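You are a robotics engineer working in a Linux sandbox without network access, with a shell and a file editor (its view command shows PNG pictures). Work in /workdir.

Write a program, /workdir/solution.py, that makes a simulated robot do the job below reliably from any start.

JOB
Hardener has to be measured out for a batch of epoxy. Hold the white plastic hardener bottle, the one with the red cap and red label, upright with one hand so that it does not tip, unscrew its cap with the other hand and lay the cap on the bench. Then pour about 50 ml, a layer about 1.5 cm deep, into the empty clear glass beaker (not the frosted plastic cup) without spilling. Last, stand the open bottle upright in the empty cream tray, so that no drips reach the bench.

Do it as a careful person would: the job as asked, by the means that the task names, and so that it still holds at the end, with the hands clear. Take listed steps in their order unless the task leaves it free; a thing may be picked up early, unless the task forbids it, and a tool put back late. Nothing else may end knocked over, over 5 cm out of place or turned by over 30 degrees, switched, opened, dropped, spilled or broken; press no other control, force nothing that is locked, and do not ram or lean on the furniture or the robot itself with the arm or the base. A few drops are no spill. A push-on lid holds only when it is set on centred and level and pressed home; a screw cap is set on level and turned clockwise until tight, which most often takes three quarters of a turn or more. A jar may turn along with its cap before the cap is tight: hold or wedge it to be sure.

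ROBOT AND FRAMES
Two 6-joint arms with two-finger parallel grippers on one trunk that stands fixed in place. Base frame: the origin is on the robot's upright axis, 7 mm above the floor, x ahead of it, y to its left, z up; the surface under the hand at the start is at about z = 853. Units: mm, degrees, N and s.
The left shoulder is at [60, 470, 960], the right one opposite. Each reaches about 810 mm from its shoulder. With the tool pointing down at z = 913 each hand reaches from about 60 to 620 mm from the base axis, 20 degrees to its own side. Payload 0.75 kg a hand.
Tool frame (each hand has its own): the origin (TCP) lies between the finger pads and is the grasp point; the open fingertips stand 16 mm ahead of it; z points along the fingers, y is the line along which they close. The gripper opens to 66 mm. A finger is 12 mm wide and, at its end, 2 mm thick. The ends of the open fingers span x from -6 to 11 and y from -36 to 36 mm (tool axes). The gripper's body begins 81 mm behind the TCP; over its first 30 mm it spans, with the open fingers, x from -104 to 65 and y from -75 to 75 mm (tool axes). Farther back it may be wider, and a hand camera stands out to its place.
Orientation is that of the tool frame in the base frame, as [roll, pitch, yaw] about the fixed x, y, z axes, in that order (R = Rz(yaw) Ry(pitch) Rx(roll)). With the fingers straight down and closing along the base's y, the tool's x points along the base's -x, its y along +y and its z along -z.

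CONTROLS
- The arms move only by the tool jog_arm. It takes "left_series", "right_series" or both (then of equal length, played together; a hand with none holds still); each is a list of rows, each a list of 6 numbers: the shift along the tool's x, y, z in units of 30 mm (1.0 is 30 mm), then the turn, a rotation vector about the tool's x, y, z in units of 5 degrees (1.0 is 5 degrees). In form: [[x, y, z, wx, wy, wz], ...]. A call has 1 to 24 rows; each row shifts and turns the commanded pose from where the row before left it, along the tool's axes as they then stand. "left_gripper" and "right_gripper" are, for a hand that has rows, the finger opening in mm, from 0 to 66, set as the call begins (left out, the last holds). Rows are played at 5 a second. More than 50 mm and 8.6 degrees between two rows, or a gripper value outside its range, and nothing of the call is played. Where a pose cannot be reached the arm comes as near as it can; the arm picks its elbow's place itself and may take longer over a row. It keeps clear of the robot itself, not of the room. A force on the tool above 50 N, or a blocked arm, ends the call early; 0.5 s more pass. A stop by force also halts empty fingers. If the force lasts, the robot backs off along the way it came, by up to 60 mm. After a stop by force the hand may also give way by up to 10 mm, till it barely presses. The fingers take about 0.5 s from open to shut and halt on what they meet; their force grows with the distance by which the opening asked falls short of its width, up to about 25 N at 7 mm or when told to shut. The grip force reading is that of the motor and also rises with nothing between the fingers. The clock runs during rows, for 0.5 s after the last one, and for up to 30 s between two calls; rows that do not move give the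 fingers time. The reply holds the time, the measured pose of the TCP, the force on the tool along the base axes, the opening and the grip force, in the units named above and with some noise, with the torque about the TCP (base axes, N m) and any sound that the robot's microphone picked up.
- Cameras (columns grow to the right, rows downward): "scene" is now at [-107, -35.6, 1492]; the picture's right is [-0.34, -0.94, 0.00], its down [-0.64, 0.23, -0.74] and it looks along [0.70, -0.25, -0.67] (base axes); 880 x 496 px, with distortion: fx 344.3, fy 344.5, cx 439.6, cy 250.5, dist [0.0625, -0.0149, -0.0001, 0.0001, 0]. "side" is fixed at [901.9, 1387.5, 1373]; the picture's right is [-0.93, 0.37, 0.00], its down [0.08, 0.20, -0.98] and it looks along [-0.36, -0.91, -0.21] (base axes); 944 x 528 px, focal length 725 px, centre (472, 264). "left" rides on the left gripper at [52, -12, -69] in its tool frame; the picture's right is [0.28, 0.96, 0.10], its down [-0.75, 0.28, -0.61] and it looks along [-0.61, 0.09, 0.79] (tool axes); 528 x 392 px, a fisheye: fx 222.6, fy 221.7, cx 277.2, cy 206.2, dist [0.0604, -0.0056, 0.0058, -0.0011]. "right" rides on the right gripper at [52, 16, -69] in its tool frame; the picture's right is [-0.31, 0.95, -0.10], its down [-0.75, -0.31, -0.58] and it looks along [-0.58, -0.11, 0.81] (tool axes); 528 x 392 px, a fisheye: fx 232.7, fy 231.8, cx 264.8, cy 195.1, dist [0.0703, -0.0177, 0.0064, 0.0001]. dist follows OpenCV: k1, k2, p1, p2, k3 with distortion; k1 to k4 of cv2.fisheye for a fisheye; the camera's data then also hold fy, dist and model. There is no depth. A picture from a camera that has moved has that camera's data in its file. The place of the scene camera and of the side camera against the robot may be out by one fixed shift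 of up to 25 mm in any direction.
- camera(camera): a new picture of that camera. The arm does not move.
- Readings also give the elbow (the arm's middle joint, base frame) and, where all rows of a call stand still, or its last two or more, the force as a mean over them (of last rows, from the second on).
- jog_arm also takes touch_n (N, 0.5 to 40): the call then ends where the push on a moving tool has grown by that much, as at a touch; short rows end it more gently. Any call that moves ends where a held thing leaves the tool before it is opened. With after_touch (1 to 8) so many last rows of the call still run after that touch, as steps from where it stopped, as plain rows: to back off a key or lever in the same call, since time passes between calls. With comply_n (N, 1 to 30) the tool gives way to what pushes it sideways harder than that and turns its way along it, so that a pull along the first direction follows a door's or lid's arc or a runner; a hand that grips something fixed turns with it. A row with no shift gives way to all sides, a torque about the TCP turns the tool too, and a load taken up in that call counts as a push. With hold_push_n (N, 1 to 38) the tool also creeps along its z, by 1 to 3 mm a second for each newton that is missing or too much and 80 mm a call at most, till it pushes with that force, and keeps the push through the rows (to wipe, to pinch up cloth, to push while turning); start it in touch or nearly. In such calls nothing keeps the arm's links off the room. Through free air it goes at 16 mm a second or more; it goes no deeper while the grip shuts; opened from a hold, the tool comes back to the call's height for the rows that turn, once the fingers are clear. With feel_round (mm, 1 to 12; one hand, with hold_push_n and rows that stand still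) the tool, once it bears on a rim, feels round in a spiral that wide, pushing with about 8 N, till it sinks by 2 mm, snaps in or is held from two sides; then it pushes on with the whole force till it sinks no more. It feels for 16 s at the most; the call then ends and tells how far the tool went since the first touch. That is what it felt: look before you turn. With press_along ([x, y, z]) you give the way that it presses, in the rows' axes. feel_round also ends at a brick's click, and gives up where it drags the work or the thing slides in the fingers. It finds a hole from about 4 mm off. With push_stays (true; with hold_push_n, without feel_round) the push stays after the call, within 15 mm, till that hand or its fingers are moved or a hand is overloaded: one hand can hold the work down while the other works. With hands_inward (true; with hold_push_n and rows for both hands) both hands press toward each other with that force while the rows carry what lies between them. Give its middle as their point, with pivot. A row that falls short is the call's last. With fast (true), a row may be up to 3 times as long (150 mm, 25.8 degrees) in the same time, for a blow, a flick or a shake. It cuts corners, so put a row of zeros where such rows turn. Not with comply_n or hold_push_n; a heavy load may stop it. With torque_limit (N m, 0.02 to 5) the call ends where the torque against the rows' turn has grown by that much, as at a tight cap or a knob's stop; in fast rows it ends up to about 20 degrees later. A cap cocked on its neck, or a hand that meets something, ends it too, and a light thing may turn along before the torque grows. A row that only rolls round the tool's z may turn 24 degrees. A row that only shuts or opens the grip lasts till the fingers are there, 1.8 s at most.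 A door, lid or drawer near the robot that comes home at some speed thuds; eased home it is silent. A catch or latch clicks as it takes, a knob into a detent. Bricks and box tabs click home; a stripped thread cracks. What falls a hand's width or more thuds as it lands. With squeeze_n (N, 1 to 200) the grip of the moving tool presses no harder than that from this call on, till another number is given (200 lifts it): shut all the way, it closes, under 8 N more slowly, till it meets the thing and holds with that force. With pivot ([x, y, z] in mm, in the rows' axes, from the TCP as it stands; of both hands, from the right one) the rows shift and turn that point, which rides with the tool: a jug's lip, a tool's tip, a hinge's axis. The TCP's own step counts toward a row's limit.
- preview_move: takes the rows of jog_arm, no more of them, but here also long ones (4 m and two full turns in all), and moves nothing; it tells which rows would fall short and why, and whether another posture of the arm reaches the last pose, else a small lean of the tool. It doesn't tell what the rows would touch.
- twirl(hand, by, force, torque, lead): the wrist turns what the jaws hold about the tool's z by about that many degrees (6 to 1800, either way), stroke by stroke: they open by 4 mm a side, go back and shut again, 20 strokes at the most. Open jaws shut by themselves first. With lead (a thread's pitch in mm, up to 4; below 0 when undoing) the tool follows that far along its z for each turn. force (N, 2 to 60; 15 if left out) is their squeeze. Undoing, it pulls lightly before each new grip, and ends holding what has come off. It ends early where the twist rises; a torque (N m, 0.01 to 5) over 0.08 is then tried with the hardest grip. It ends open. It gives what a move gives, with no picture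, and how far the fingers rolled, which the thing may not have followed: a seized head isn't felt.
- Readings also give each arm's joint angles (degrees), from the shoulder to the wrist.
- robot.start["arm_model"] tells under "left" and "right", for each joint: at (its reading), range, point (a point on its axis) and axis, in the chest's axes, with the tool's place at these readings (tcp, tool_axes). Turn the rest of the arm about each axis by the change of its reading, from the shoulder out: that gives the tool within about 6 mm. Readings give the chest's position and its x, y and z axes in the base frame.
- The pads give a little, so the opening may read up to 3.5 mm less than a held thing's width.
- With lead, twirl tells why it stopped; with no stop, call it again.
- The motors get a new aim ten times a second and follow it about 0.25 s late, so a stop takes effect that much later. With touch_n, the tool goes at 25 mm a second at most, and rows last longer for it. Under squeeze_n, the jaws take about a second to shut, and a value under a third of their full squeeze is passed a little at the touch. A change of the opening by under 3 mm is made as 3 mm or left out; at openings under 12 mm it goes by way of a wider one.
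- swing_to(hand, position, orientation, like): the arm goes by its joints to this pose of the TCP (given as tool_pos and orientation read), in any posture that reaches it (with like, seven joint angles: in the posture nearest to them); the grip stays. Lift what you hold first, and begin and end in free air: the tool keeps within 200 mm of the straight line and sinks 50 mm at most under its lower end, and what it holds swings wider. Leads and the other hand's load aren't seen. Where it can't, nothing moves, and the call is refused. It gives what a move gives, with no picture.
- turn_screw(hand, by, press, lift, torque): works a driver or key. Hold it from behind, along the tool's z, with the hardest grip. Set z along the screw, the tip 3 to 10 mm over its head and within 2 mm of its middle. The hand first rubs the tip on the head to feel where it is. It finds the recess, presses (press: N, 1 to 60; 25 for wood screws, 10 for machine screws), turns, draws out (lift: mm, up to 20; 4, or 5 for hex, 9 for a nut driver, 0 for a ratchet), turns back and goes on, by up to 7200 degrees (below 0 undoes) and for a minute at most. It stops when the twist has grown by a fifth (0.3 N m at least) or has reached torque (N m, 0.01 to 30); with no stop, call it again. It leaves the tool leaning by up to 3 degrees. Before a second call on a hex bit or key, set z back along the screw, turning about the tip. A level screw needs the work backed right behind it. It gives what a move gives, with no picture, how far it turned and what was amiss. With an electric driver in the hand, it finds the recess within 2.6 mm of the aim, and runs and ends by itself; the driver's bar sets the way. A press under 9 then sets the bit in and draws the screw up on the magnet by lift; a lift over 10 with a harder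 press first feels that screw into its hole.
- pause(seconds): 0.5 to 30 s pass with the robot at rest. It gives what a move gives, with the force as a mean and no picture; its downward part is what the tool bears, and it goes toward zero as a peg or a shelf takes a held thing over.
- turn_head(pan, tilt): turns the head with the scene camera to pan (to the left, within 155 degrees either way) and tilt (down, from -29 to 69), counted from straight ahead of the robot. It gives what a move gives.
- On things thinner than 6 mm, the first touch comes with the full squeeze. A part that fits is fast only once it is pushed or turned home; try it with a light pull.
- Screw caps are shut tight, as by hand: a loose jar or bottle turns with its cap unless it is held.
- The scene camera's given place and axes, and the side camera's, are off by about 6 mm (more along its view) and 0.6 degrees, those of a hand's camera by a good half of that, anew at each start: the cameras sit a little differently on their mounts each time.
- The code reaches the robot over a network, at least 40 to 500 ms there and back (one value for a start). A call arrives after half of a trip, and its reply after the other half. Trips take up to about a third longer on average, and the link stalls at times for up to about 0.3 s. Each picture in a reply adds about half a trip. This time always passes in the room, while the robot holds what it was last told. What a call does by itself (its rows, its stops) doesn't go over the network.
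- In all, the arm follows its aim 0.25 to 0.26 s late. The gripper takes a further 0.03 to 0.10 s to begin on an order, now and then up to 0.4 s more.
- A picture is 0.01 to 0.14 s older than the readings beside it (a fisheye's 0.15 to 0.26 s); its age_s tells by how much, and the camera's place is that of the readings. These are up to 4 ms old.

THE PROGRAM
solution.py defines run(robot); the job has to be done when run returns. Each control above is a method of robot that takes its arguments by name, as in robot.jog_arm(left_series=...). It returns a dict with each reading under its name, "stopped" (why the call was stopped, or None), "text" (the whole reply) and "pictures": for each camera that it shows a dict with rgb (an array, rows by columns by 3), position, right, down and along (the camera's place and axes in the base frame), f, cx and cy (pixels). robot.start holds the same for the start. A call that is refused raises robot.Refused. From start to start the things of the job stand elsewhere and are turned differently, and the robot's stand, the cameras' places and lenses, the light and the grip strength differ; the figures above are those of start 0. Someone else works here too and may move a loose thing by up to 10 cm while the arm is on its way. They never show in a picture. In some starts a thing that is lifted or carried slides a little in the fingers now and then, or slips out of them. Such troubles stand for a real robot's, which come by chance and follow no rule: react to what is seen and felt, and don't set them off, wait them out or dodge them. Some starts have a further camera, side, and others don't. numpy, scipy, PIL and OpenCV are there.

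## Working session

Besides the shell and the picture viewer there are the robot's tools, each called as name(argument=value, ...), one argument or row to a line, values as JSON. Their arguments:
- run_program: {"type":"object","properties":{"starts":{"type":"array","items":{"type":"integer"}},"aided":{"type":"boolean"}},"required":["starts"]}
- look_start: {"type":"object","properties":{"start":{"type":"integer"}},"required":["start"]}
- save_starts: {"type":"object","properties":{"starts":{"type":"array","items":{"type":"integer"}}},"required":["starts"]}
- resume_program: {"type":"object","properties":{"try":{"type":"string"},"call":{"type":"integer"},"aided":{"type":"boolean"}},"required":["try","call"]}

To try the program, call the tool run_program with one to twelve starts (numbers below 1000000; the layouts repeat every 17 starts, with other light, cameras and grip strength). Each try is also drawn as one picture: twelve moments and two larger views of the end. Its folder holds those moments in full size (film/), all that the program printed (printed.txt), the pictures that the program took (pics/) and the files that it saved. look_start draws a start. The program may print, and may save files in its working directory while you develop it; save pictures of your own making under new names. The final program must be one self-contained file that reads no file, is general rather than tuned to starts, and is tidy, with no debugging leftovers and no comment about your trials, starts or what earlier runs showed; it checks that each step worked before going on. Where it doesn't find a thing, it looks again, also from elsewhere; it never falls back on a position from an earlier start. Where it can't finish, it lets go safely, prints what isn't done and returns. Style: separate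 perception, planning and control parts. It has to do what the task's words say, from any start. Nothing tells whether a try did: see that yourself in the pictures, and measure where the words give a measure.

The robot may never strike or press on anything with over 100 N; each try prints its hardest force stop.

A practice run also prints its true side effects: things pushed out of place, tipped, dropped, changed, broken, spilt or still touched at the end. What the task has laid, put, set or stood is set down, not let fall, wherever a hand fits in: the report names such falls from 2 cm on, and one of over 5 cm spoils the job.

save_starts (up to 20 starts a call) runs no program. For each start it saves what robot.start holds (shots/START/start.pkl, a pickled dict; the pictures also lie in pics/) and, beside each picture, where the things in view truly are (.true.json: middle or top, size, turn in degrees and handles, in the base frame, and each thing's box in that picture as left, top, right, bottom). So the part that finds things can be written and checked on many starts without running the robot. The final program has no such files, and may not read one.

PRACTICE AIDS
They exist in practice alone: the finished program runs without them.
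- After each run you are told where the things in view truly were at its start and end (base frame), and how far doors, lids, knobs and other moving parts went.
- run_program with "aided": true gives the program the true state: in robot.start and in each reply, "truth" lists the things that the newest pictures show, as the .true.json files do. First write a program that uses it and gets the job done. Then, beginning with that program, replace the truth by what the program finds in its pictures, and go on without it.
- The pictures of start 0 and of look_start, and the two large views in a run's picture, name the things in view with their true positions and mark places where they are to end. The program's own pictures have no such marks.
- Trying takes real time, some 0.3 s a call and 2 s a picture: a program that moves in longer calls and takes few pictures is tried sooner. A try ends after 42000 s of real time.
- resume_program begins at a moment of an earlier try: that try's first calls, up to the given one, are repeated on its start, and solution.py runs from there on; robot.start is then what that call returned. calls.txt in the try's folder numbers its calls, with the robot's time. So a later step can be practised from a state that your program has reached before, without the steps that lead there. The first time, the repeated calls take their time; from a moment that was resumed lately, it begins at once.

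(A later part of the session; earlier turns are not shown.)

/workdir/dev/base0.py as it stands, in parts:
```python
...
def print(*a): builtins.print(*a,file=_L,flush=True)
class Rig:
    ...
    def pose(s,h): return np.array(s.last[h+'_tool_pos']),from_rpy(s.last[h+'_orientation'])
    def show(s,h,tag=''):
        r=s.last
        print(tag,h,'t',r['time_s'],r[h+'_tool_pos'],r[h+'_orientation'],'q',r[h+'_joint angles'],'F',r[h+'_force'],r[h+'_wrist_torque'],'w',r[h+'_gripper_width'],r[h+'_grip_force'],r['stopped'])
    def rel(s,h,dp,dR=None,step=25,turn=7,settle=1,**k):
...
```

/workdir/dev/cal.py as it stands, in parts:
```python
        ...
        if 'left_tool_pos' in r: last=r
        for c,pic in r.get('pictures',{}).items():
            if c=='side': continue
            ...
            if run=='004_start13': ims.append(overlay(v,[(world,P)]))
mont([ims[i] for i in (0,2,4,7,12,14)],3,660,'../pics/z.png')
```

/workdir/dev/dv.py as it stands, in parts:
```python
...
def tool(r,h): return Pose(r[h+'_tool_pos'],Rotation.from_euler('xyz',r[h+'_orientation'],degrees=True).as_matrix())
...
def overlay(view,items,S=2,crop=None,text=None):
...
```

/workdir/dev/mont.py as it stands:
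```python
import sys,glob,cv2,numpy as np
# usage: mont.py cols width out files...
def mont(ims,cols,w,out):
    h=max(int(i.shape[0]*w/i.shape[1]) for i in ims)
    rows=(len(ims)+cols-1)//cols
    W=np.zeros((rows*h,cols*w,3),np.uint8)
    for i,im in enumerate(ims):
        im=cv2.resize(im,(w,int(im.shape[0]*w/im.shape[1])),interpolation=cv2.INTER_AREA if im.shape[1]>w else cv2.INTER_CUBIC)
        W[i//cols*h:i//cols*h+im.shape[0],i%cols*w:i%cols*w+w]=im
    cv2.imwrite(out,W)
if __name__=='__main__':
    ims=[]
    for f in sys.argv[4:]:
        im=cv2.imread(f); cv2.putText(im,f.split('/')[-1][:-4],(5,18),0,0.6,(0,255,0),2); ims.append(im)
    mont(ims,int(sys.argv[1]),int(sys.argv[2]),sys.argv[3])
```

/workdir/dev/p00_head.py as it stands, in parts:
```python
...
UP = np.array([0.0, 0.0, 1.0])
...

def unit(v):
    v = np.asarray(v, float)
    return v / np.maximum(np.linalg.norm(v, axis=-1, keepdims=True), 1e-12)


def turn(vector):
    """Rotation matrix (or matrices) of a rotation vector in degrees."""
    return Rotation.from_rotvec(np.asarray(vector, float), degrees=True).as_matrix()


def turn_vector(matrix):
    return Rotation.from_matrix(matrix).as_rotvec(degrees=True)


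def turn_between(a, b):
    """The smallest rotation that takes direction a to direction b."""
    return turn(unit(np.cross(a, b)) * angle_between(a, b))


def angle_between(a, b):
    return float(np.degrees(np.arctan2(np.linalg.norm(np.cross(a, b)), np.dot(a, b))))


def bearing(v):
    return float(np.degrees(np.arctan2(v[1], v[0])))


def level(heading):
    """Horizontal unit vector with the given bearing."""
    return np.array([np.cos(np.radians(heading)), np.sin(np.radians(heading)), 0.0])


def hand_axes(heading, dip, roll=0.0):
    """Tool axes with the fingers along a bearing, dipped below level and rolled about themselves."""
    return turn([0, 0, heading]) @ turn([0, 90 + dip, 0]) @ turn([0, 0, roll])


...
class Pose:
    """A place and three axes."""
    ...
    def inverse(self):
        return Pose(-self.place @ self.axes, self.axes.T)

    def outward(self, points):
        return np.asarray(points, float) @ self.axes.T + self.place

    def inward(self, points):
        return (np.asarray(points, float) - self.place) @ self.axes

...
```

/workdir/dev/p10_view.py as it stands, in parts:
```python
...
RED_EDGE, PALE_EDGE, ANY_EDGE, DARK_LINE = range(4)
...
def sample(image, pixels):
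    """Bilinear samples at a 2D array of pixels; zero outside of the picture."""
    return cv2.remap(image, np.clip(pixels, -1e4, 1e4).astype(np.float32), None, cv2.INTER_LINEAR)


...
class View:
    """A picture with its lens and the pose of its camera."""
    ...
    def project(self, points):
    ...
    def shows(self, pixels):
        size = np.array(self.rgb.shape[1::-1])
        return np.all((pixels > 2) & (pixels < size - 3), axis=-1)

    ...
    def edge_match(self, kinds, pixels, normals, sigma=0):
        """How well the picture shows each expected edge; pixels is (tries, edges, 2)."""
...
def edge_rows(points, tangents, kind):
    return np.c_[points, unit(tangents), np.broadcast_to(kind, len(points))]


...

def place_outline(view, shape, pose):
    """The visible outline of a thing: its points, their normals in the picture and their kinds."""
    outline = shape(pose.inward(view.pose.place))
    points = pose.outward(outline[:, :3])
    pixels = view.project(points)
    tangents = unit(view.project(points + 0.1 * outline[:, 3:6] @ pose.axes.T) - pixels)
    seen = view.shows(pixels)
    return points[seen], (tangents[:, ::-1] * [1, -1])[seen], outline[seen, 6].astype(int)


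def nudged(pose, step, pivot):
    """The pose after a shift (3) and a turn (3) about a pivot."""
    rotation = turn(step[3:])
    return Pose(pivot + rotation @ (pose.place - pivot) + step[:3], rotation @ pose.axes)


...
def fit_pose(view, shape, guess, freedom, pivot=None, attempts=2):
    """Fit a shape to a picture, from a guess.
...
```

View /workdir/pics/z.png

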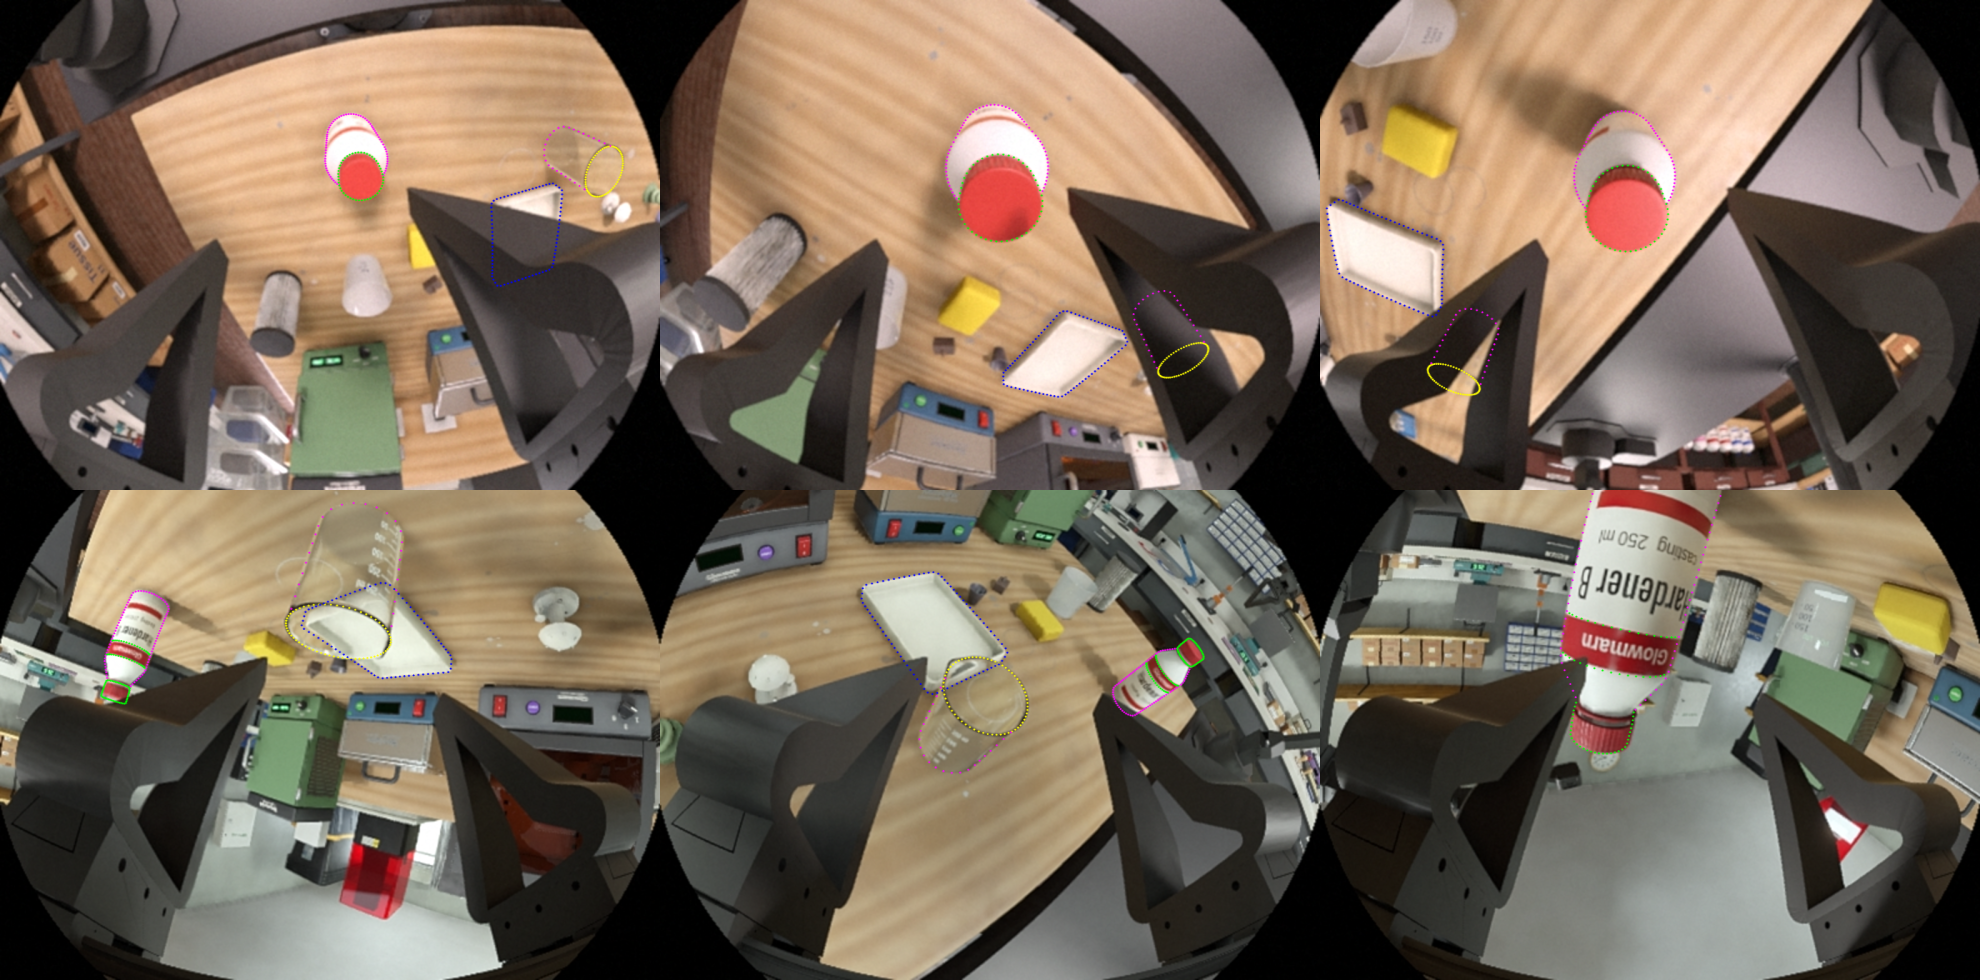

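```bash
cd /workdir/dev; cat > fing.py <<'E'
from dv import *
V=[]
for s in sorted(os.listdir('../shots'),key=int):
    st=pickle.load(open(f'../shots/{s}/start.pkl','rb'))
    for h in ('left','right'):
        v=View(st['pictures'][h],tool(st,h).inverse()); V.append(v)
P=np.array([np.r_[v.pose.place,v.pose.z*100,v.focal[0],v.centre,v.rgb.shape[:2]] for v in V])
for k in (0,1): print(P[k::2].min(0),P[k::2].max(0))
S=5; ims=[]
X,Z=np.meshgrid(np.arange(-50,50,1/S),np.arange(30,-80,-1/S))
for y in (-33,33):
    acc=0
    for v in V: acc=acc+sample(v.rgb,v.project(np.stack([X,X*0+y,Z],-1)))
    for im in (acc/len(V),sample(V[6].rgb,V[6].project(np.stack([X,X*0+y,Z],-1)))):
        im=np.ascontiguousarray((255*(im/255)**0.6).astype(np.uint8)[...,::-1])
        for z in range(-70,30,10): cv2.putText(im,'- '+str(z),(0,(30-z)*S+4),0,0.4,(0,255,0))
        for x in range(-40,50,10): cv2.putText(im,'|'+str(x),((x+50)*S-2,12),0,0.4,(0,255,0))
        ims.append(im)
mont(ims,4,450,'../pics/z.png')
E
python3 fing.py
```

```text
[ 45.2 -18.3 -73.5 -65.3   9.   75.1 221.  248.2 184.2 392.  528. ] [ 58.   -6.9 -66.8 -53.2  23.   83.1 261.4 277.2 206.2 392.  528. ]
[ 46.5   8.2 -73.1 -64.1 -21.   74.9 224.2 248.2 184.2 392.  528. ] [ 56.6  20.7 -67.1 -50.6  -7.8  84.6 261.4 277.9 206.8 392.  528. ]
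```

View /workdir/pics/z.png

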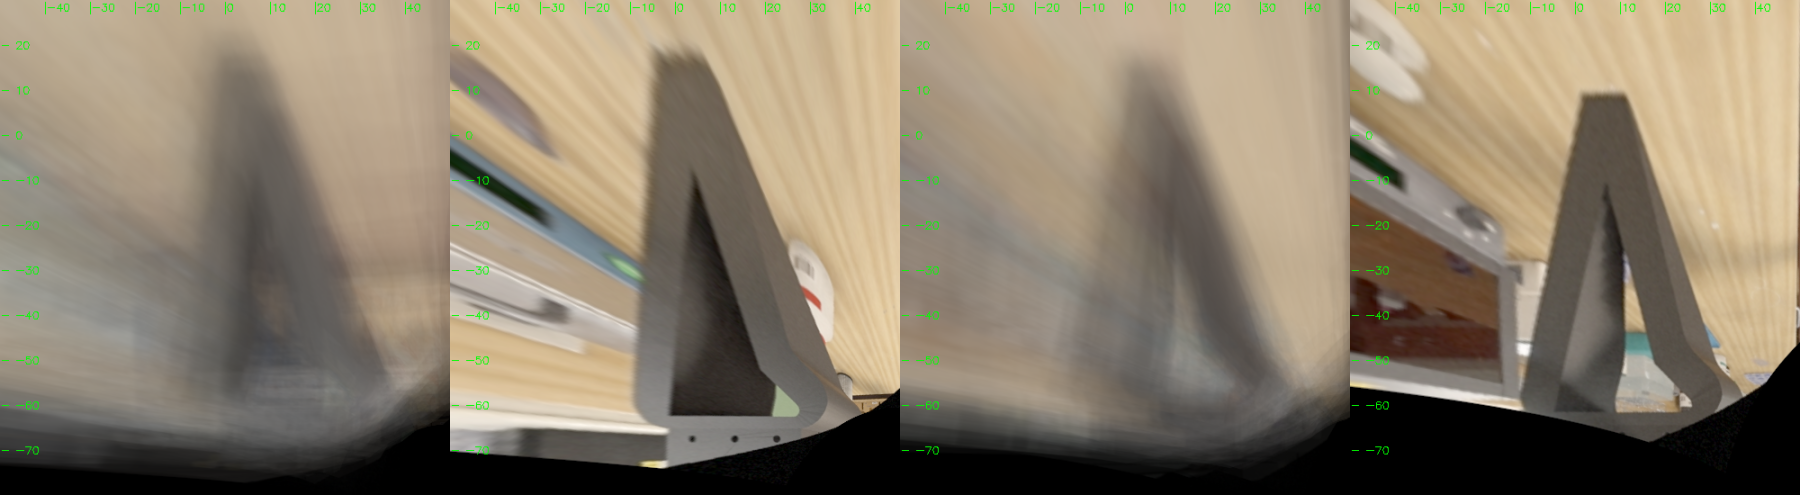

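```bash
cd /workdir/dev; cat > fing2.py <<'E'
from dv import *
st=pickle.load(open(f'../shots/3/start.pkl','rb')); ims=[]
for h in ('left','right'):
    v=View(st['pictures'][h],tool(st,h).inverse()); print(v.pose.place)
    im=cv2.resize((255*(v.rgb/255)**0.6).astype(np.uint8)[120:,:,::-1],None,fx=3,fy=3,interpolation=cv2.INTER_CUBIC)
    ims.append(im)
cv2.imwrite('../pics/z.png',np.vstack(ims))
E
python3 fing2.py
```

```text
[ 51.3 -14.7 -69.5]
[ 52.   19.6 -72.2]
```

View /workdir/pics/z.png

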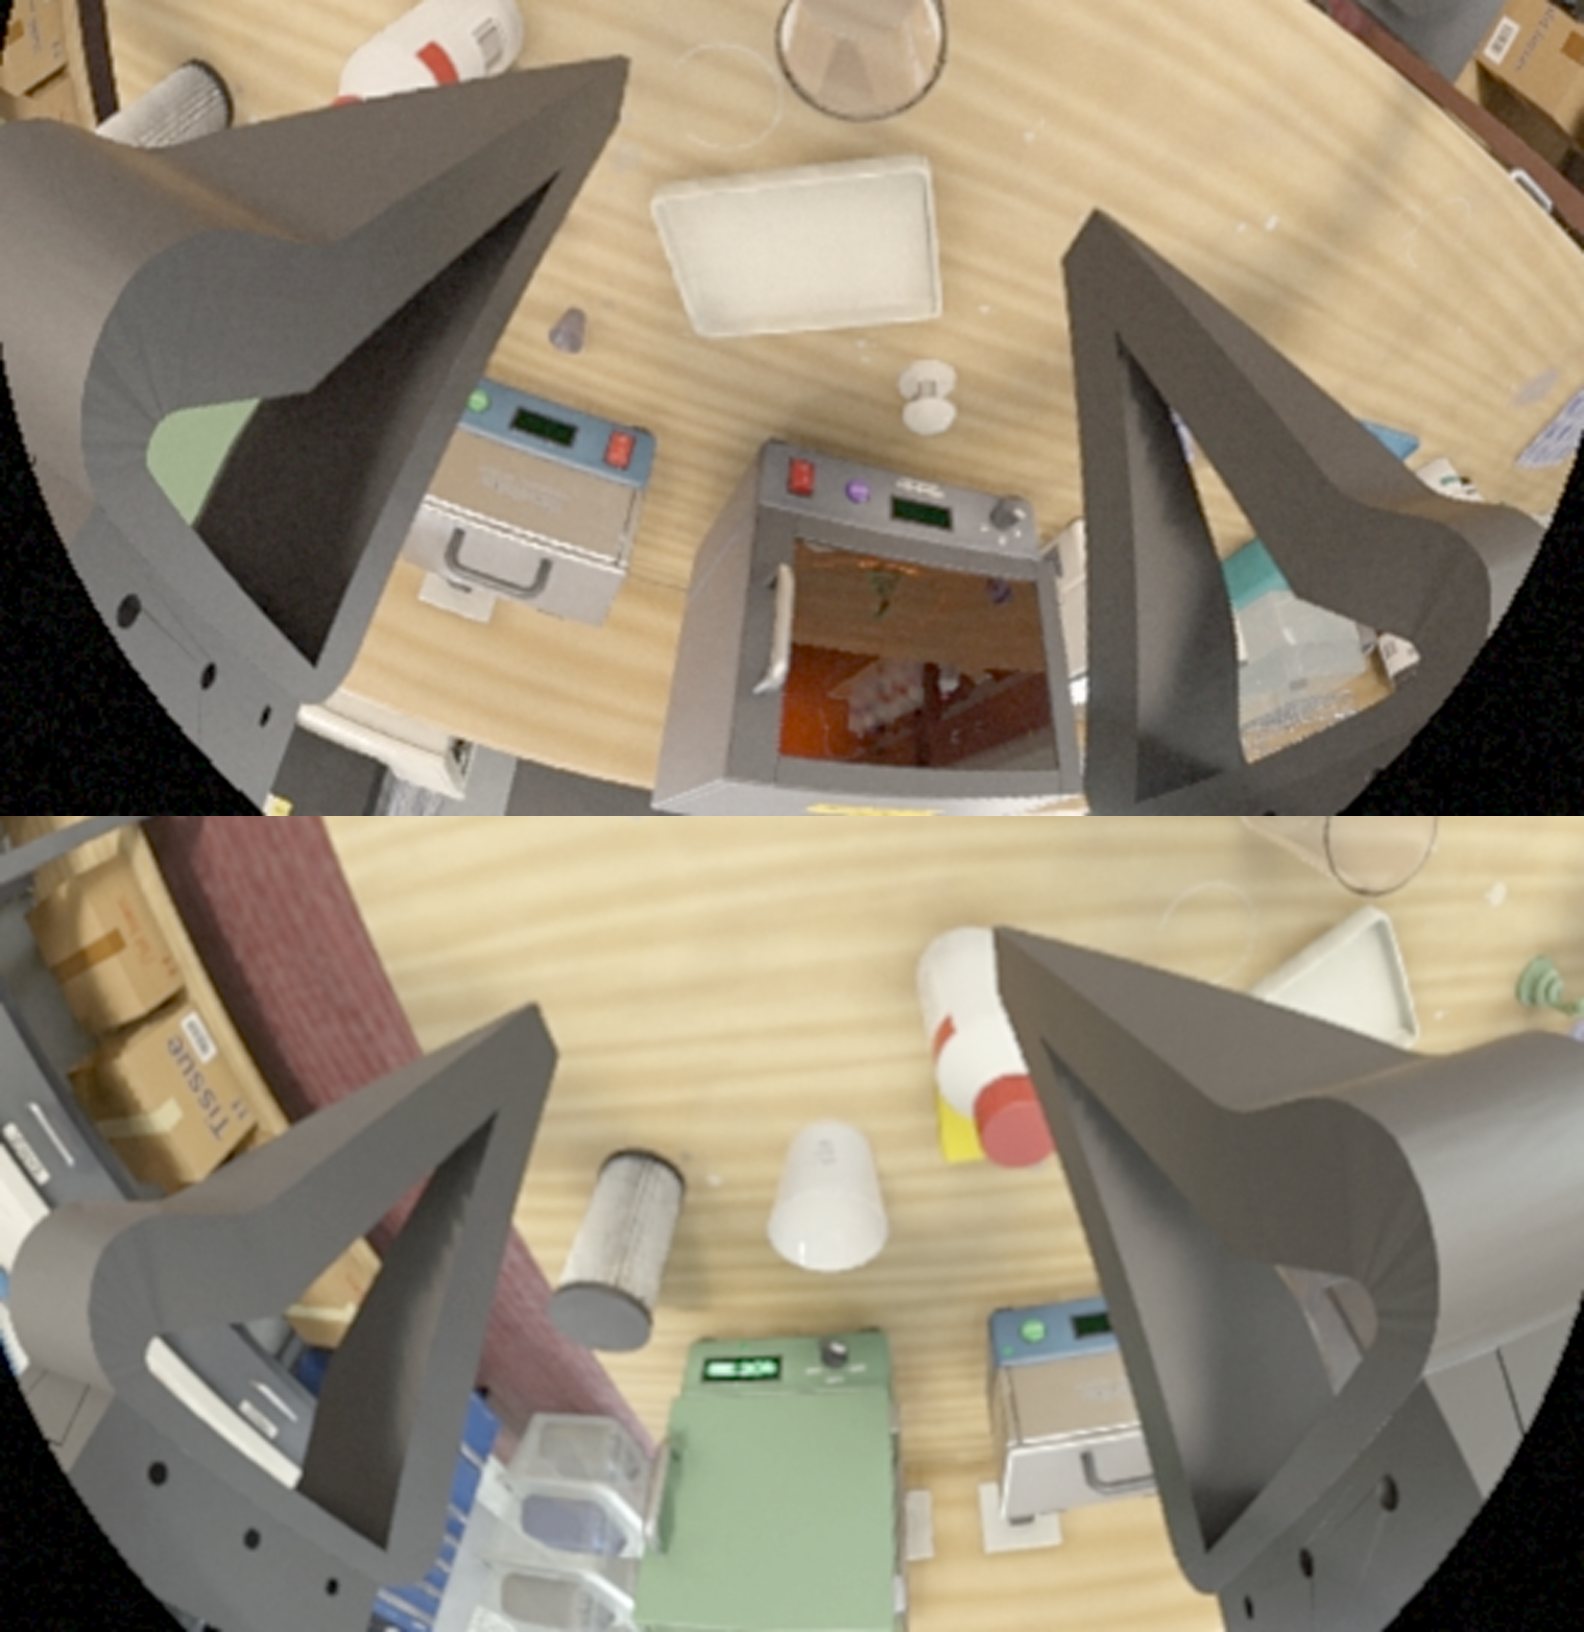

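```bash
cd /workdir/dev; cat > fing3.py <<'E'
from dv import *
from scipy.optimize import least_squares
st=pickle.load(open(f'../shots/3/start.pkl','rb'))
V=[View(st['pictures'][h],tool(st,h).inverse()) for h in ('left','right')]
obs={(0,-1):[(627,57),(617,122),(562,170),(316,667),(310,391),(140,148),(128,609),(208,675),(265,716)],
(0,1):[(1096,208),(1063,261),(1117,331),(1136,803),(1299,596),(1460,504)],
(1,-1):[(537,1004),(558,1053),(498,1111),(385,1551),(268,1322),(150,1200),(157,1473),(252,1538),(332,1587)],
(1,1):[(995,927),(1000,982),(1041,1035),(1206,1552),(1243,1252),(1432,1055),(1388,1492),(1306,1562),(1248,1607)]}
def res(x):
    P=x[12:].reshape(-1,3); r=[]
    for (c,s),o in obs.items():
        o=(np.array(o)-[0,816*c]+0.5)/3-0.5+[0,120]
        T=nudged(Pose(),x[6*c:6*c+6],V[c].pose.place)
        r.append((V[c].project(T.outward(P[:len(o)]*[1,s,1]))-o).ravel())
    return np.r_[np.concatenate(r),x[:12]/np.tile([3,3,3,.3,.3,.3],2),(P[0,1]-33)*5]
x0=np.r_[np.zeros(12),np.array([[9,33,16],[-3,33,16],[3,33,-10],[0,33,-60],[20,33,-50],[25,55,-50],[22,33,-66],[12,33,-66],[3,33,-66]]).ravel()]
r=least_squares(res,x0,loss='soft_l1'); print(r.x[:12]); print(r.x[12:].reshape(-1,3)); print(r.fun)
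E
python3 fing3.py
```

```text
[-0.7  1.7 -1.6  0.3 -0.1 -0.1  0.7  2.3  1.6  0.   0.1 -0.4]
[[ 10.9  33.   12.3]
 [  1.9  32.7  11.6]
 [  5.5  34.   -6.7]
 [-12.8  38.9 -58.8]
 [ 14.1  38.  -47.2]
 [ 25.1  52.3 -43.8]
 [ 15.1  39.9 -65.1]
 [  3.7  39.6 -65.1]
 [ -7.8  39.4 -65.2]]
[ 0.6  0.4  0.1 -0.4  0.2 -0.4 -0.2  0.1 -1.3 -0.8  0.3  0.6  0.   0.1  0.2 -0.1  0.1 -0.  -0.1  0.4  0.4 -0.7 -0.2  0.5 -0.  -0.   0.7  1.2 -1.3 -0.6 -0.1 -1.   0.1  0.1 -0.1 -0.5  0.  -0.1  2.1
 -2.5 -2.7  0.5 -0.1  0.2 -0.2  0.3 -0.1  0.1  0.8  0.   0.   2.2  0.1  0.5 -0.1 -0.  -1.1  1.1  0.2 -0.7 -0.  -0.3  0.  -0.1  0.  -0.1 -0.2  0.6 -0.5  0.9 -0.3 -0.3  0.2  0.8  0.5  0.1  0.3 -1.2
 -0. ]
```

```bash
cd /workdir/dev; cat > fing4.py <<'E'
from dv import *
from scipy.optimize import least_squares
from scipy.sparse import lil_matrix
V=[];W=[]
for s in sorted(os.listdir('../shots'),key=int):
    st=pickle.load(open(f'../shots/{s}/start.pkl','rb'))
    for h in ('left','right'):
        V.append(View(st['pictures'][h],tool(st,h).inverse())); W.append(st[h+'_gripper_width'])
print(min(W),max(W))
# segments: (a, b, n)
SEG=np.array([[[1.9,33,12],[-17,38.7,-54]],[[10.9,33,12],[1.9,33,12]],[[11,34.5,12],[25.1,52.3,-43.8]],[[5.5,34.5,-6.7],[14.1,38,-47.2]],[[5.5,34.5,-6.7],[-12.8,38.9,-58.8]],[[-12.8,39,-58.8],[15,39,-58.8]]],float)
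NS=[24,6,20,12,12,8]
def mk(SEG):
    def shape(eye):
        o=[]
        for s in (-1,1):
            for (a,b),n in zip(SEG*[1,s,1],NS):
                t=np.linspace(.08,.92,n)[:,None]; o.append(edge_rows(a+t*(b-a),np.tile(b-a,(n,1)),ANY_EDGE))
        return np.vstack(o)
    return shape
for it in range(3):
    sh=mk(SEG); data=[]; X=[]; sup=[]
    for v in V:
        P,s=fit_pose(v,sh,Pose(),np.diag([2.5,2.5,2.5,.3,.3,.3]),v.pose.place,3); sup.append(s)
        o=sh(0); pts=P.outward(o[:,:3]); px=v.project(pts); tg=unit(v.project(pts+.1*o[:,3:6]@P.axes.T)-px); n=tg[:,::-1]*[1,-1]
        off=np.arange(-4,4.01,.125); m=v.edge_match(o[:,6].astype(int),px+off[:,None,None]*n,n); g=off[m.argmax(0)]
        w=(m.max(0)>0.6)*(abs(g)<3.9)*v.shows(px)
        data.append((px+g[:,None]*n,n,w)); X.append(np.r_[P.outward(v.pose.place)-v.pose.place,turn_vector(P.axes)])
        v._blurred={}; del v._fields
    print(np.array(sup)*100)
    def res(x):
        S=x[:36].reshape(6,2,3); o=mk(S)(0)[:,:3]; r=[]
        for i,(v,(q,n,w)) in enumerate(zip(V,data)):
            d=x[36+6*i:42+6*i]
            e=((v.project(nudged(Pose(),d,v.pose.place).outward(o))-q)*n).sum(1)*w
            r.append(np.r_[e/(1+e*e)**.25,d/[2,2,2,.2,.2,.2]])
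        dd=S-SEG; dd=dd-dd.mean((0,1)); t=unit(SEG[:,1]-SEG[:,0])
        return np.r_[np.concatenate(r),(dd*t[:,None]).sum(2).ravel()*3,dd.ravel()*.1,(S[1,:,1]-33)*20,(S[1,0,2]-S[1,1,2])*20]
    x0=np.r_[SEG.ravel(),np.ravel(X)]; m=2*sum(NS)+6; sp=lil_matrix((len(res(x0)),len(x0))); sp[:,:36]=1
    for i in range(len(V)): sp[i*m:i*m+m,36+6*i:42+6*i]=1
    r=least_squares(res,x0,jac_sparsity=sp,x_scale='jac',max_nfev=25); SEG=r.x[:36].reshape(6,2,3); D=r.x[36:].reshape(-1,6)
    print(r.cost,D[::2].mean(0),D[1::2].mean(0),D.std(0),abs(D).max(0))
print(np.round(SEG,1).tolist())
sh=mk(SEG); mont([overlay(V[i],[(sh,nudged(Pose(),D[i],V[i].pose.place))]) for i in (0,5)],2,800,'../pics/z.png')
E
time python3 fing4.py
```

```text
65.9 66.1
[57.8 50.9 49.8 44.4 53.  50.6 54.4 48.  58.3 49.7 54.9 50.8 52.7 48.7 54.1 45.4 49.5 49.6 56.3 50.8 55.5 50.9 53.4 51.3 57.8 46.8 54.8 49.4 53.8 47.4 56.7 45.2 49.8 49.9 53.4 48.3 56.3 45.3 46.6
 44.8 57.9 51.5 54.4 46.2 50.6 49.4]
662.782161875067 [ 0.2  0.3  0.   0.1 -0.   0. ] [-0.2  1.5 -0.   0.   0.  -0. ] [2.8 2.3 3.2 0.2 0.1 0.2] [7.2 5.3 7.7 0.5 0.3 0.6]
[83.  83.3 88.  76.9 87.7 83.3 90.  81.6 86.8 81.6 86.  80.8 85.7 80.6 88.6 74.3 87.6 80.3 85.4 81.6 88.6 80.  87.4 82.1 89.3 85.4 87.4 80.1 89.1 72.7 89.  76.4 88.8 83.8 86.7 82.7 91.  78.2 82.1
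 81.5 89.7 77.7 89.7 81.2 87.4 82. ]
650.3359472341964 [ 0.1  0.4  0.1  0.1 -0.   0. ] [-0.1  1.5 -0.1  0.   0.  -0. ] [2.8 2.3 3.3 0.2 0.1 0.2] [7.1 5.3 7.7 0.5 0.3 0.6]
[82.4 83.8 88.3 78.4 87.3 83.6 89.6 82.3 87.3 82.4 87.2 81.5 86.3 81.  89.2 75.7 87.8 80.8 86.7 82.3 88.9 80.4 87.6 82.7 89.3 86.5 87.4 79.6 89.6 72.7 89.  77.5 88.6 85.  87.6 82.3 91.6 78.7 82.3
 83.2 90.1 77.  89.3 81.2 88.5 82.3]
654.5891115614829 [ 0.2  0.4  0.1  0.1 -0.   0. ] [-0.1  1.5 -0.1  0.   0.  -0. ] [2.8 2.3 3.3 0.2 0.1 0.2] [7.1 5.3 7.7 0.5 0.3 0.6]
[[[-0.5, 33.0, 15.8], [-23.6, 39.2, -48.9]], [[7.6, 33.0, 16.1], [-1.4, 33.0, 16.1]], [[9.3, 34.8, 16.4], [20.3, 58.4, -38.4]], [[3.1, 35.1, -2.4], [11.3, 38.9, -42.9]], [[2.8, 34.9, -2.8], [-15.9, 39.9, -54.7]], [[-16.1, 40.1, -55.4], [11.7, 40.1, -55.6]]]
real	0m49.844s
user	1m33.382s
sys	0m0.393s
```

View /workdir/pics/z.png

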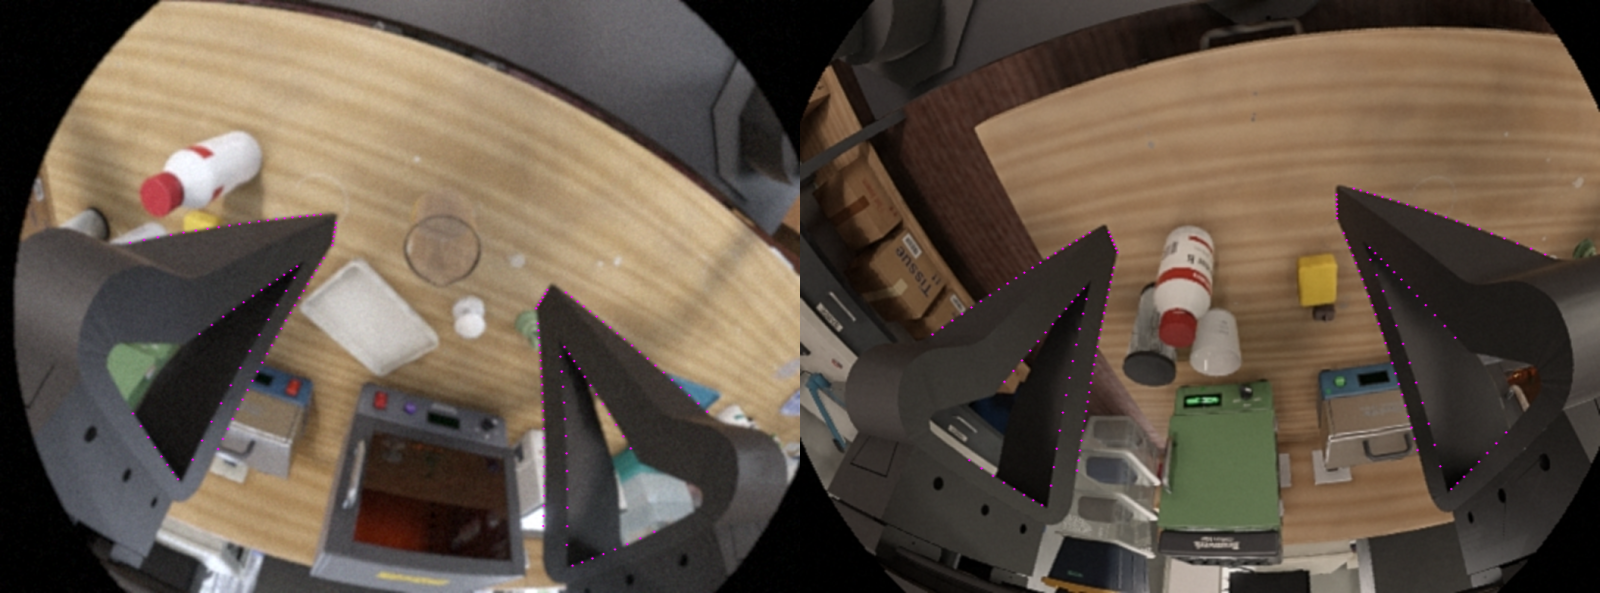

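```bash
cd /workdir/dev; python3 - <<'E'
s=open('p10_view.py').read()
s=s.replace('''def place_outline(''','''def finger_outline(eye):
    rows = []
    for side in (-1, 1):
        for a, b in FINGER_EDGES * [1, side, 1]:
            share = np.linspace(0.08, 0.92, int(np.linalg.norm(b - a) / 3.5) + 3)[:, None]
            rows.append(edge_rows(a + share * (b - a), np.tile(b - a, (len(share), 1)), ANY_EDGE))
    return np.vstack(rows)


def place_outline(''')
open('p10_view.py','w').write(s)
s=open('p00_head.py').read()
s=s.replace('''

def unit(v):''','''
# The straight edges of an open finger, in the tool frame.
FINGER_EDGES = np.array([
    [[-0.5, 33.0, 15.8], [-23.6, 39.2, -48.9]], [[7.6, 33.0, 16.1], [-1.4, 33.0, 16.1]],
    [[9.3, 34.8, 16.4], [20.3, 58.4, -38.4]], [[3.1, 35.1, -2.4], [11.3, 38.9, -42.9]],
    [[2.8, 34.9, -2.8], [-15.9, 39.9, -54.7]], [[-16.1, 40.1, -55.4], [11.7, 40.1, -55.6]]])
OPEN = 66.0


def unit(v):''')
s+='''class Kinematics:
    """Closed form kinematics of an arm: waist, shoulder, elbow, forearm roll, wrist bend, wrist roll."""

    USED = [0, 1, 3, 4, 5, 6]

    def __init__(self, start, hand):
        model = start["arm_model"][hand]
        shoulder, elbow, wrist = np.array(model["point"])[[1, 3, 5]]
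        mirror = np.sign(model["axis"][0][2])
        self.signs = np.array([mirror, 1, 1, mirror, 1, mirror])
        self.limits = np.sort(np.array(model["range"])[self.USED] * self.signs[:, None])
        self.shoulder = shoulder + start["chest position"]
        self.upper, self.fore, self.hand = np.linalg.norm([elbow - shoulder, wrist - elbow, model["tcp"] - wrist], axis=1)
        upper = (elbow - shoulder) @ turn([0, 0, mirror * model["at"][0]])
        self.crook = np.degrees(np.arctan2(upper[0], upper[2])) - model["at"][1]

    def links(self, joints):
        """Elbow, wrist and tool pose."""
        waist = turn([0, 0, joints[0]])
        elbow = self.shoulder + self.upper * (waist @ turn([0, joints[1] + self.crook, 0]))[:, 2]
        forearm = waist @ turn([0, joints[1] + joints[2], 0])
        wrist = elbow + self.fore * forearm[:, 2]
        axes = forearm @ Rotation.from_euler("ZYZ", joints[3:], degrees=True).as_matrix()
        return elbow, wrist, Pose(wrist + self.hand * axes[:, 2], axes)

    def pose(self, joints):
        return self.links(joints)[2]

    def joints(self, pose, spare=0.0):
        """Joint angles for a tool pose, or None if it is out of reach with that many mm to spare."""
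        span = pose.place - self.hand * pose.z - self.shoulder
        length = np.linalg.norm(span)
        if not 100 < length < self.upper + self.fore - spare:
            return None
        lean = angle_between(UP, span)
        near, far = (np.degrees(np.arccos((a * a + length ** 2 - b * b) / (2 * a * length)))
                     for a, b in ((self.upper, self.fore), (self.fore, self.upper)))
        shoulder = lean - near - self.crook
        wrist = (turn([0, 0, bearing(span)]) @ turn([0, lean + far, 0])).T @ pose.axes
        twist = (bearing(wrist[:, 2]) + 90) % 180 - 90
        rest = turn([0, 0, -twist]) @ wrist
        joints = np.array([bearing(span), shoulder, lean + far - shoulder, twist,
                           np.degrees(np.arctan2(rest[0, 2], rest[2, 2])), np.degrees(np.arctan2(rest[1, 0], rest[1, 1]))])
        inside = (joints > self.limits[:, 0] + spare / 5) & (joints < self.limits[:, 1] - spare / 5)
        return joints if inside.all() else None


'''
open('p00_head.py','w').write(s)
E
cat > p50_control.py <<'E'
# ======================================================================================
# Control
# ======================================================================================

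JOINT_PLAY = np.array([0.13, 0.8, 0.33, 0.1, 0.15, 0.2])  # a joint trails its aim by this much when it turns
STILL = [0.0] * 6


class Trouble(Exception):
    """A step that cannot be done."""


class Rig:
    """The robot with its newest readings."""

    def __init__(self, robot):
        self.robot, self.readings = robot, robot.start

    def do(self, control, **arguments):
        self.readings = getattr(self.robot, control)(**arguments)
        return self.readings

    def picture(self, camera):
        return self.robot.camera(camera=camera)["pictures"][camera]


class Arm:
    """One arm, driven in the frame in which the things are located."""

    def __init__(self, rig, hand):
        self.rig, self.hand = rig, hand
        self.kinematics = Kinematics(rig.robot.start, hand)
        self.correction = Pose()  # from where the motors put the tool to where it is seen to be
        self.mount = Pose()       # from the camera's stated seat on the hand to its true one
        self.aim = self.reading
        self.sag = np.zeros(6)
        self.sense = np.zeros(6)  # the way in which each joint turned last

    def read(self, name):
        return self.rig.readings[f"{self.hand}_{name}"]

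    @property
    def reading(self):
        return Pose(self.read("tool_pos"), Rotation.from_euler("xyz", self.read("orientation"), degrees=True).as_matrix())

    @property
    def pose(self):
        return self.correction @ self.reading

    @property
    def width(self):
        return self.read("gripper_width")

    def joints_for(self, pose, spare=0.0):
        return self.kinematics.joints(self.correction.inverse() @ pose, spare)

    def calibrate_camera(self, picture):
        """Find the camera's true seat from the open fingers in its picture."""
        view = View(picture, self.reading.inverse())
        fingers, support = fit_pose(view, finger_outline, Pose(), np.diag([3.5] * 3 + [0.3] * 3), view.pose.place, 4)
        if support > 0.55:
            self.mount = fingers.inverse()
        return support > 0.55

    def look(self):
        return View(self.rig.picture(self.hand), self.pose @ self.mount @ self.reading.inverse())

    def register(self, seen, known):
        """Correct the arm's frame so that a thing it has seen lies where it is known to be."""
        self.correction = known @ seen.inverse() @ self.correction

    def jog(self, rows, **options):
        return self.rig.do("jog_arm", **{f"{self.hand}_series": rows}, **options)

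    def grip(self, opening, squeeze=200):
        self.jog([STILL] * 4, **{f"{self.hand}_gripper": float(opening)}, squeeze_n=squeeze)

    def follow(self, path, learn=True, **options):
        """Lead the tool through poses, one a row, with each joint's lag allowed for. Tells why it stopped early."""
        joints = self.kinematics.joints(self.reading)
        rows, aim, sense, travel = [], self.aim, self.sense, np.zeros(6)
        for pose in path:
            following = self.joints_for(pose)
            if joints is None or following is None:
                raise Trouble(f"the {self.hand} arm cannot reach {np.round(pose.place)}")
            step = following - joints
            travel = np.where(step * travel > 0, travel + step, step)
            sense = np.where(abs(travel) > 0.08, np.sign(travel), sense)
            joints, last, aim = following, aim, self.kinematics.pose(following + self.sag + sense * JOINT_PLAY)
            rows += rows_between(last, aim)
        rows.append(STILL)
        for first in range(0, len(rows), 24):
            stopped = self.jog(rows[first:first + 24], **options)["stopped"]
            if stopped:
                self.resume()
                return stopped
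        self.aim, self.sense = aim, sense
        aimed, reached = self.kinematics.joints(aim), self.kinematics.joints(self.reading)
        if learn and aimed is not None and reached is not None:
            self.sag = np.clip(aimed - reached - sense * JOINT_PLAY, -4, 4)
        return None

    def resume(self):
        """Take up the aim again after the robot has moved or stopped by itself."""
        joints = self.kinematics.joints(self.reading)
        self.aim = self.reading if joints is None else self.kinematics.pose(joints + self.sag + self.sense * JOINT_PLAY)

    def move(self, goal, pace=25.0, **options):
        return self.follow(straight(self.pose, goal, pace), **options)

    def settle(self, goal, pace=25.0, tolerance=1.5):
        for _ in range(4):
            stopped = self.move(goal, pace)
            if stopped or np.linalg.norm(self.pose.place - goal.place) < tolerance:
                break
        return stopped


def between(start, end, share):
    return Pose(start.place + share * (end.place - start.place),
                start.axes @ turn(share * turn_vector(start.axes.T @ end.axes)))


def straight(start, end, pace):
    """Poses on the straight way, about pace mm (or a quarter as many degrees) apart."""
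    length = max(np.linalg.norm(end.place - start.place), 4 * np.linalg.norm(turn_vector(start.axes.T @ end.axes)))
    count = max(1, int(np.ceil(length / pace)))
    return [between(start, end, (i + 1) / count) for i in range(count)]


def rows_between(start, end):
    rows = []
    for pose in straight(start, end, 33):
        step = start.inverse() @ pose
        rows.append(np.r_[step.place / 30, turn_vector(step.axes) / 5].tolist())
        start = pose
    return rows


E
cat > rec.py <<'E'


# ---- development recorder ----
import builtins, pickle, traceback
_L = open('dev.txt', 'w')
def dbg(*a): builtins.print(*a, file=_L, flush=True)
np.set_printoptions(precision=1, suppress=True, linewidth=200)
class Rec:
    def __init__(s, r): s._r = r; s.start = r.start; s.Refused = r.Refused; s.log = [('start', {}, s.pack(r.start))]; s.truth = {}; s.note(r.start)
    def pack(s, r):
        r = dict(r); r['pictures'] = {c: dict(p, rgb=cv2.imencode('.png', p['rgb'])[1]) for c, p in r.get('pictures', {}).items()}; return r
    def note(s, r): s.truth.update({t['name']: t for t in r.get('truth') or []})
    def __getattr__(s, name):
        def f(**k):
            r = getattr(s._r, name)(**k); s.log.append((name, k, s.pack(r))); s.note(r)
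            if r.get('stopped'): dbg('  STOP', len(s.log) - 1, name, r['stopped'])
            for key in r:
                if 'sound' in key or 'heard' in key: dbg('  SOUND', len(s.log) - 1, r[key])
            return r
        return f
_run = run
def run(robot):
    global REC
    REC = Rec(robot)
    try: _run(REC)
    except BaseException: dbg(traceback.format_exc()); raise
    finally: pickle.dump(REC.log, open('log.pkl', 'wb'))
E
cat > x_common.py <<'E'
def show(a,tag=''):
    dbg(len(REC.log)-1,tag,a.hand,'t',a.rig.readings['time_s'],a.pose.place,'q',np.array(a.read('joint angles'))[[0,1,3,4,5,6]],'F',a.read('force'),a.read('wrist_torque'),'w',a.width,a.read('grip_force'),'sag',a.sag)
def tshow(*names):
    for n in names or ('hardener bottle','hardener bottle cap'):
        t=REC.truth[n]; dbg('      ',n,{k:v for k,v in t.items() if k not in('name','size')})
def swing(a,pose):
    p=a.correction.inverse()@pose
    a.rig.do('swing_to',hand=a.hand,position=p.place.tolist(),orientation=Rotation.from_matrix(p.axes).as_euler('xyz',degrees=True).tolist()); a.aim=p
def sight(a,bottle,sig=8,rs=3):
    v=a.look(); P,s=fit_pose(v,bottle_outline,bottle,np.diag([sig,sig,sig,rs,rs,0])[:5],a.pose.place,3)
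    P=Pose(P.place,turn_between(UP,P.z)); dbg('  sight',a.hand,P.outward(bottle.inward(a.pose.place))-a.pose.place,turn_vector(P.axes),round(s,2)); a.register(P,bottle)
E
cat > e3.py <<'E'
def run(robot):
    rig=Rig(robot); L,R=Arm(rig,'left'),Arm(rig,'right'); T=REC.truth
    for a in (L,R): dbg(a.calibrate_camera(robot.start['pictures'][a.hand]),a.mount.outward([52,0,-69])-[52,0,-69])
    b=np.array(T['hardener bottle']['centre']); b[2]=zb=T['hardener bottle']['foot_top_z'][0]; B=Pose(b)
    swing(R,Pose([330,-470,1130],hand_axes(0,75)))
    hd=bearing(b-L.kinematics.shoulder); u=level(hd); A=hand_axes(hd,15)
    swing(L,Pose(b-u*85+[0,0,180],A))
    L.move(Pose(b-u*85+[0,0,85],A)); show(L); sight(L,B)
    hd=bearing(L.pose.z); u=level(hd); A=hand_axes(hd,15)
    for d in (70,40):
        g=Pose(b-u*d+[0,0,80],A)
        for i in range(2): L.move(g); dbg('err',L.pose.place-g.place,turn_vector(g.axes.T@L.pose.axes)); show(L)
        sight(L,B,3,1)
    g=Pose(b+u*5+[0,0,80],A); L.move(g,8); dbg('err',L.pose.place-g.place); show(L); sight(L,B,2,1); tshow()
    L.grip(0,6); show(L); L.grip(0); show(L); tshow(); L.look()
    hr=hd+180; A=hand_axes(hr,90)
    swing(R,Pose(b+[0,0,215],A)); show(R); sight(R,B)
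    g=Pose(b+[0,0,185],A)
    for i in range(2): R.move(g); dbg('err',R.pose.place-g.place,turn_vector(g.axes.T@R.pose.axes)); show(R)
    sight(R,B,3,1)
    g=Pose(b+[0,0,153],A)
    for i in range(2): R.move(g,8); dbg('err',R.pose.place-g.place,turn_vector(g.axes.T@R.pose.axes)); show(R)
    sight(R,B,2,1); rig.picture('side'); rig.picture('scene')
    pickle.dump([(a.correction.__dict__,a.mount.__dict__,a.aim.__dict__,a.sag,a.sense) for a in (L,R)],open('state.pkl','wb'))
    R.grip(0,15); show(R); tshow()
    for i in range(3):
        r=rig.do('twirl',hand='right',by=-360,force=20,torque=1.0,lead=-3); show(R); show(L); tshow()
        dbg([l for l in r['text'].split('\n') if not l.startswith(('left_','right_','chest','head'))])
        R.look(); rig.picture('side')
        if R.width<38: break
E
cat p[0-9][0-9]_*.py x_common.py e3.py rec.py > ../solution.py
```

```text
(no output)
```

run_program(
  starts=[13],
  aided=true,
)

```text
start 13: the program ran to its end; ended at 59 s after 29 calls; force stops 0; side effects: hardener bottle is still touched; hardener bottle/cap is still touched; picture: runs/005_start13/film.png
truly, at the start (base frame, mm): hardener bottle middle [328.0, -195.0, 941.0], turned -163.0 degrees; resin bench top [552.0, 343.0, 867.0], turned -91.0 degrees; lab beaker middle [390.0, 119.0, 914.0], turned -159.0 degrees; finished tray middle [538.0, 64.0, 877.0], turned -174.0 degrees; hardener bottle cap middle [328.0, -195.0, 1011.0], turned -146.0 degrees; serpent print middle [501.0, 384.0, 896.0], turned -75.0 degrees; measuring cup middle [541.0, -217.0, 905.0], turned -91.0 degrees; sponge middle [508.0, -116.0, 881.0]; robot print middle [564.0, 463.0, 895.0], turned -61.0 degrees; fresh carbon cartridge middle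 [548.0, -357.0, 932.0], turned -91.0 degrees; owl print middle [566.0, 543.0, 897.0], turned -91.0 degrees; mushroom print middle [506.0, 261.0, 891.0], turned -59.0 degrees; tower print middle [563.0, 675.0, 900.0], turned -11.0 degrees; brass nozzle block middle [600.0, -104.0, 881.0], turned -56.0 degrees; airbrush cup middle [574.0, -28.0, 881.0], turned -91.0 degrees; curing box door middle [693.0, 282.0, 1051.0], turned to 0.0 degrees (shut 0.0, open 110.0)
truly, at the end (base frame, mm): hardener bottle middle [326.0, -197.0, 942.0], turned -165.0 degrees; resin bench top [552.0, 343.0, 867.0], turned -91.0 degrees; lab beaker middle [390.0, 119.0, 914.0], turned -159.0 degrees; finished tray middle [538.0, 64.0, 877.0], turned -174.0 degrees; hardener bottle cap middle [327.0, -200.0, 1013.0], turned -29.0 degrees; sponge middle [508.0, -116.0, 881.0]; measuring cup middle [541.0, -217.0, 905.0], turned -91.0 degrees; glove drawer middle [396.0, -149.0, 731.0], slid to 0.0 (shut 0.0, open 330.0); fresh carbon cartridge middle [548.0, -357.0, 932.0], turned -91.0 degrees; brass nozzle block middle [600.0, -104.0, 881.0], turned -56.0 degrees; airbrush cup middle [574.0, -28.0, 881.0], turned -91.0 degrees; fume filter speed dial middle [731.0, -246.0, 903.0], turned to 0.0 degrees (shut 0.0, open 120.0); fume filter door middle [732.0, -293.0, 1038.0], turned to 0.0 degrees (shut 0.0, open 110.0); ultrasonic cleaner start key middle [732.0, -81.0, 903.0], slid to -0.0 (shut 0.0, open 3.0)
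truly, parts that move: curing box door turns from 0 (shut) to 110 (open) degrees: 0 at the start, 0 to 0 on the way, 0 at the end; fume filter door turns from 0 (shut) to 110 (open) degrees: 0 at the start, 0 to 0 on the way, 0 at the end; glove drawer slides from 0 (shut) to 330 (open) mm: 0 at the start, 0 to 0 on the way, 0 at the end; ultrasonic cleaner start key slides from 0 (shut) to 3 (open) mm: -0 at the start, -0 to -0 on the way, -0 at the end; fume filter speed dial turns from 0 (shut) to 120 (open) degrees: 0 at the start, 0 to 0 on the way, 0 at the end; ultrasonic cleaner power switch turns from -12 (shut) to 12 (open) degrees: -12 at the start, -12 to -12 on the way, -12 at the end
```

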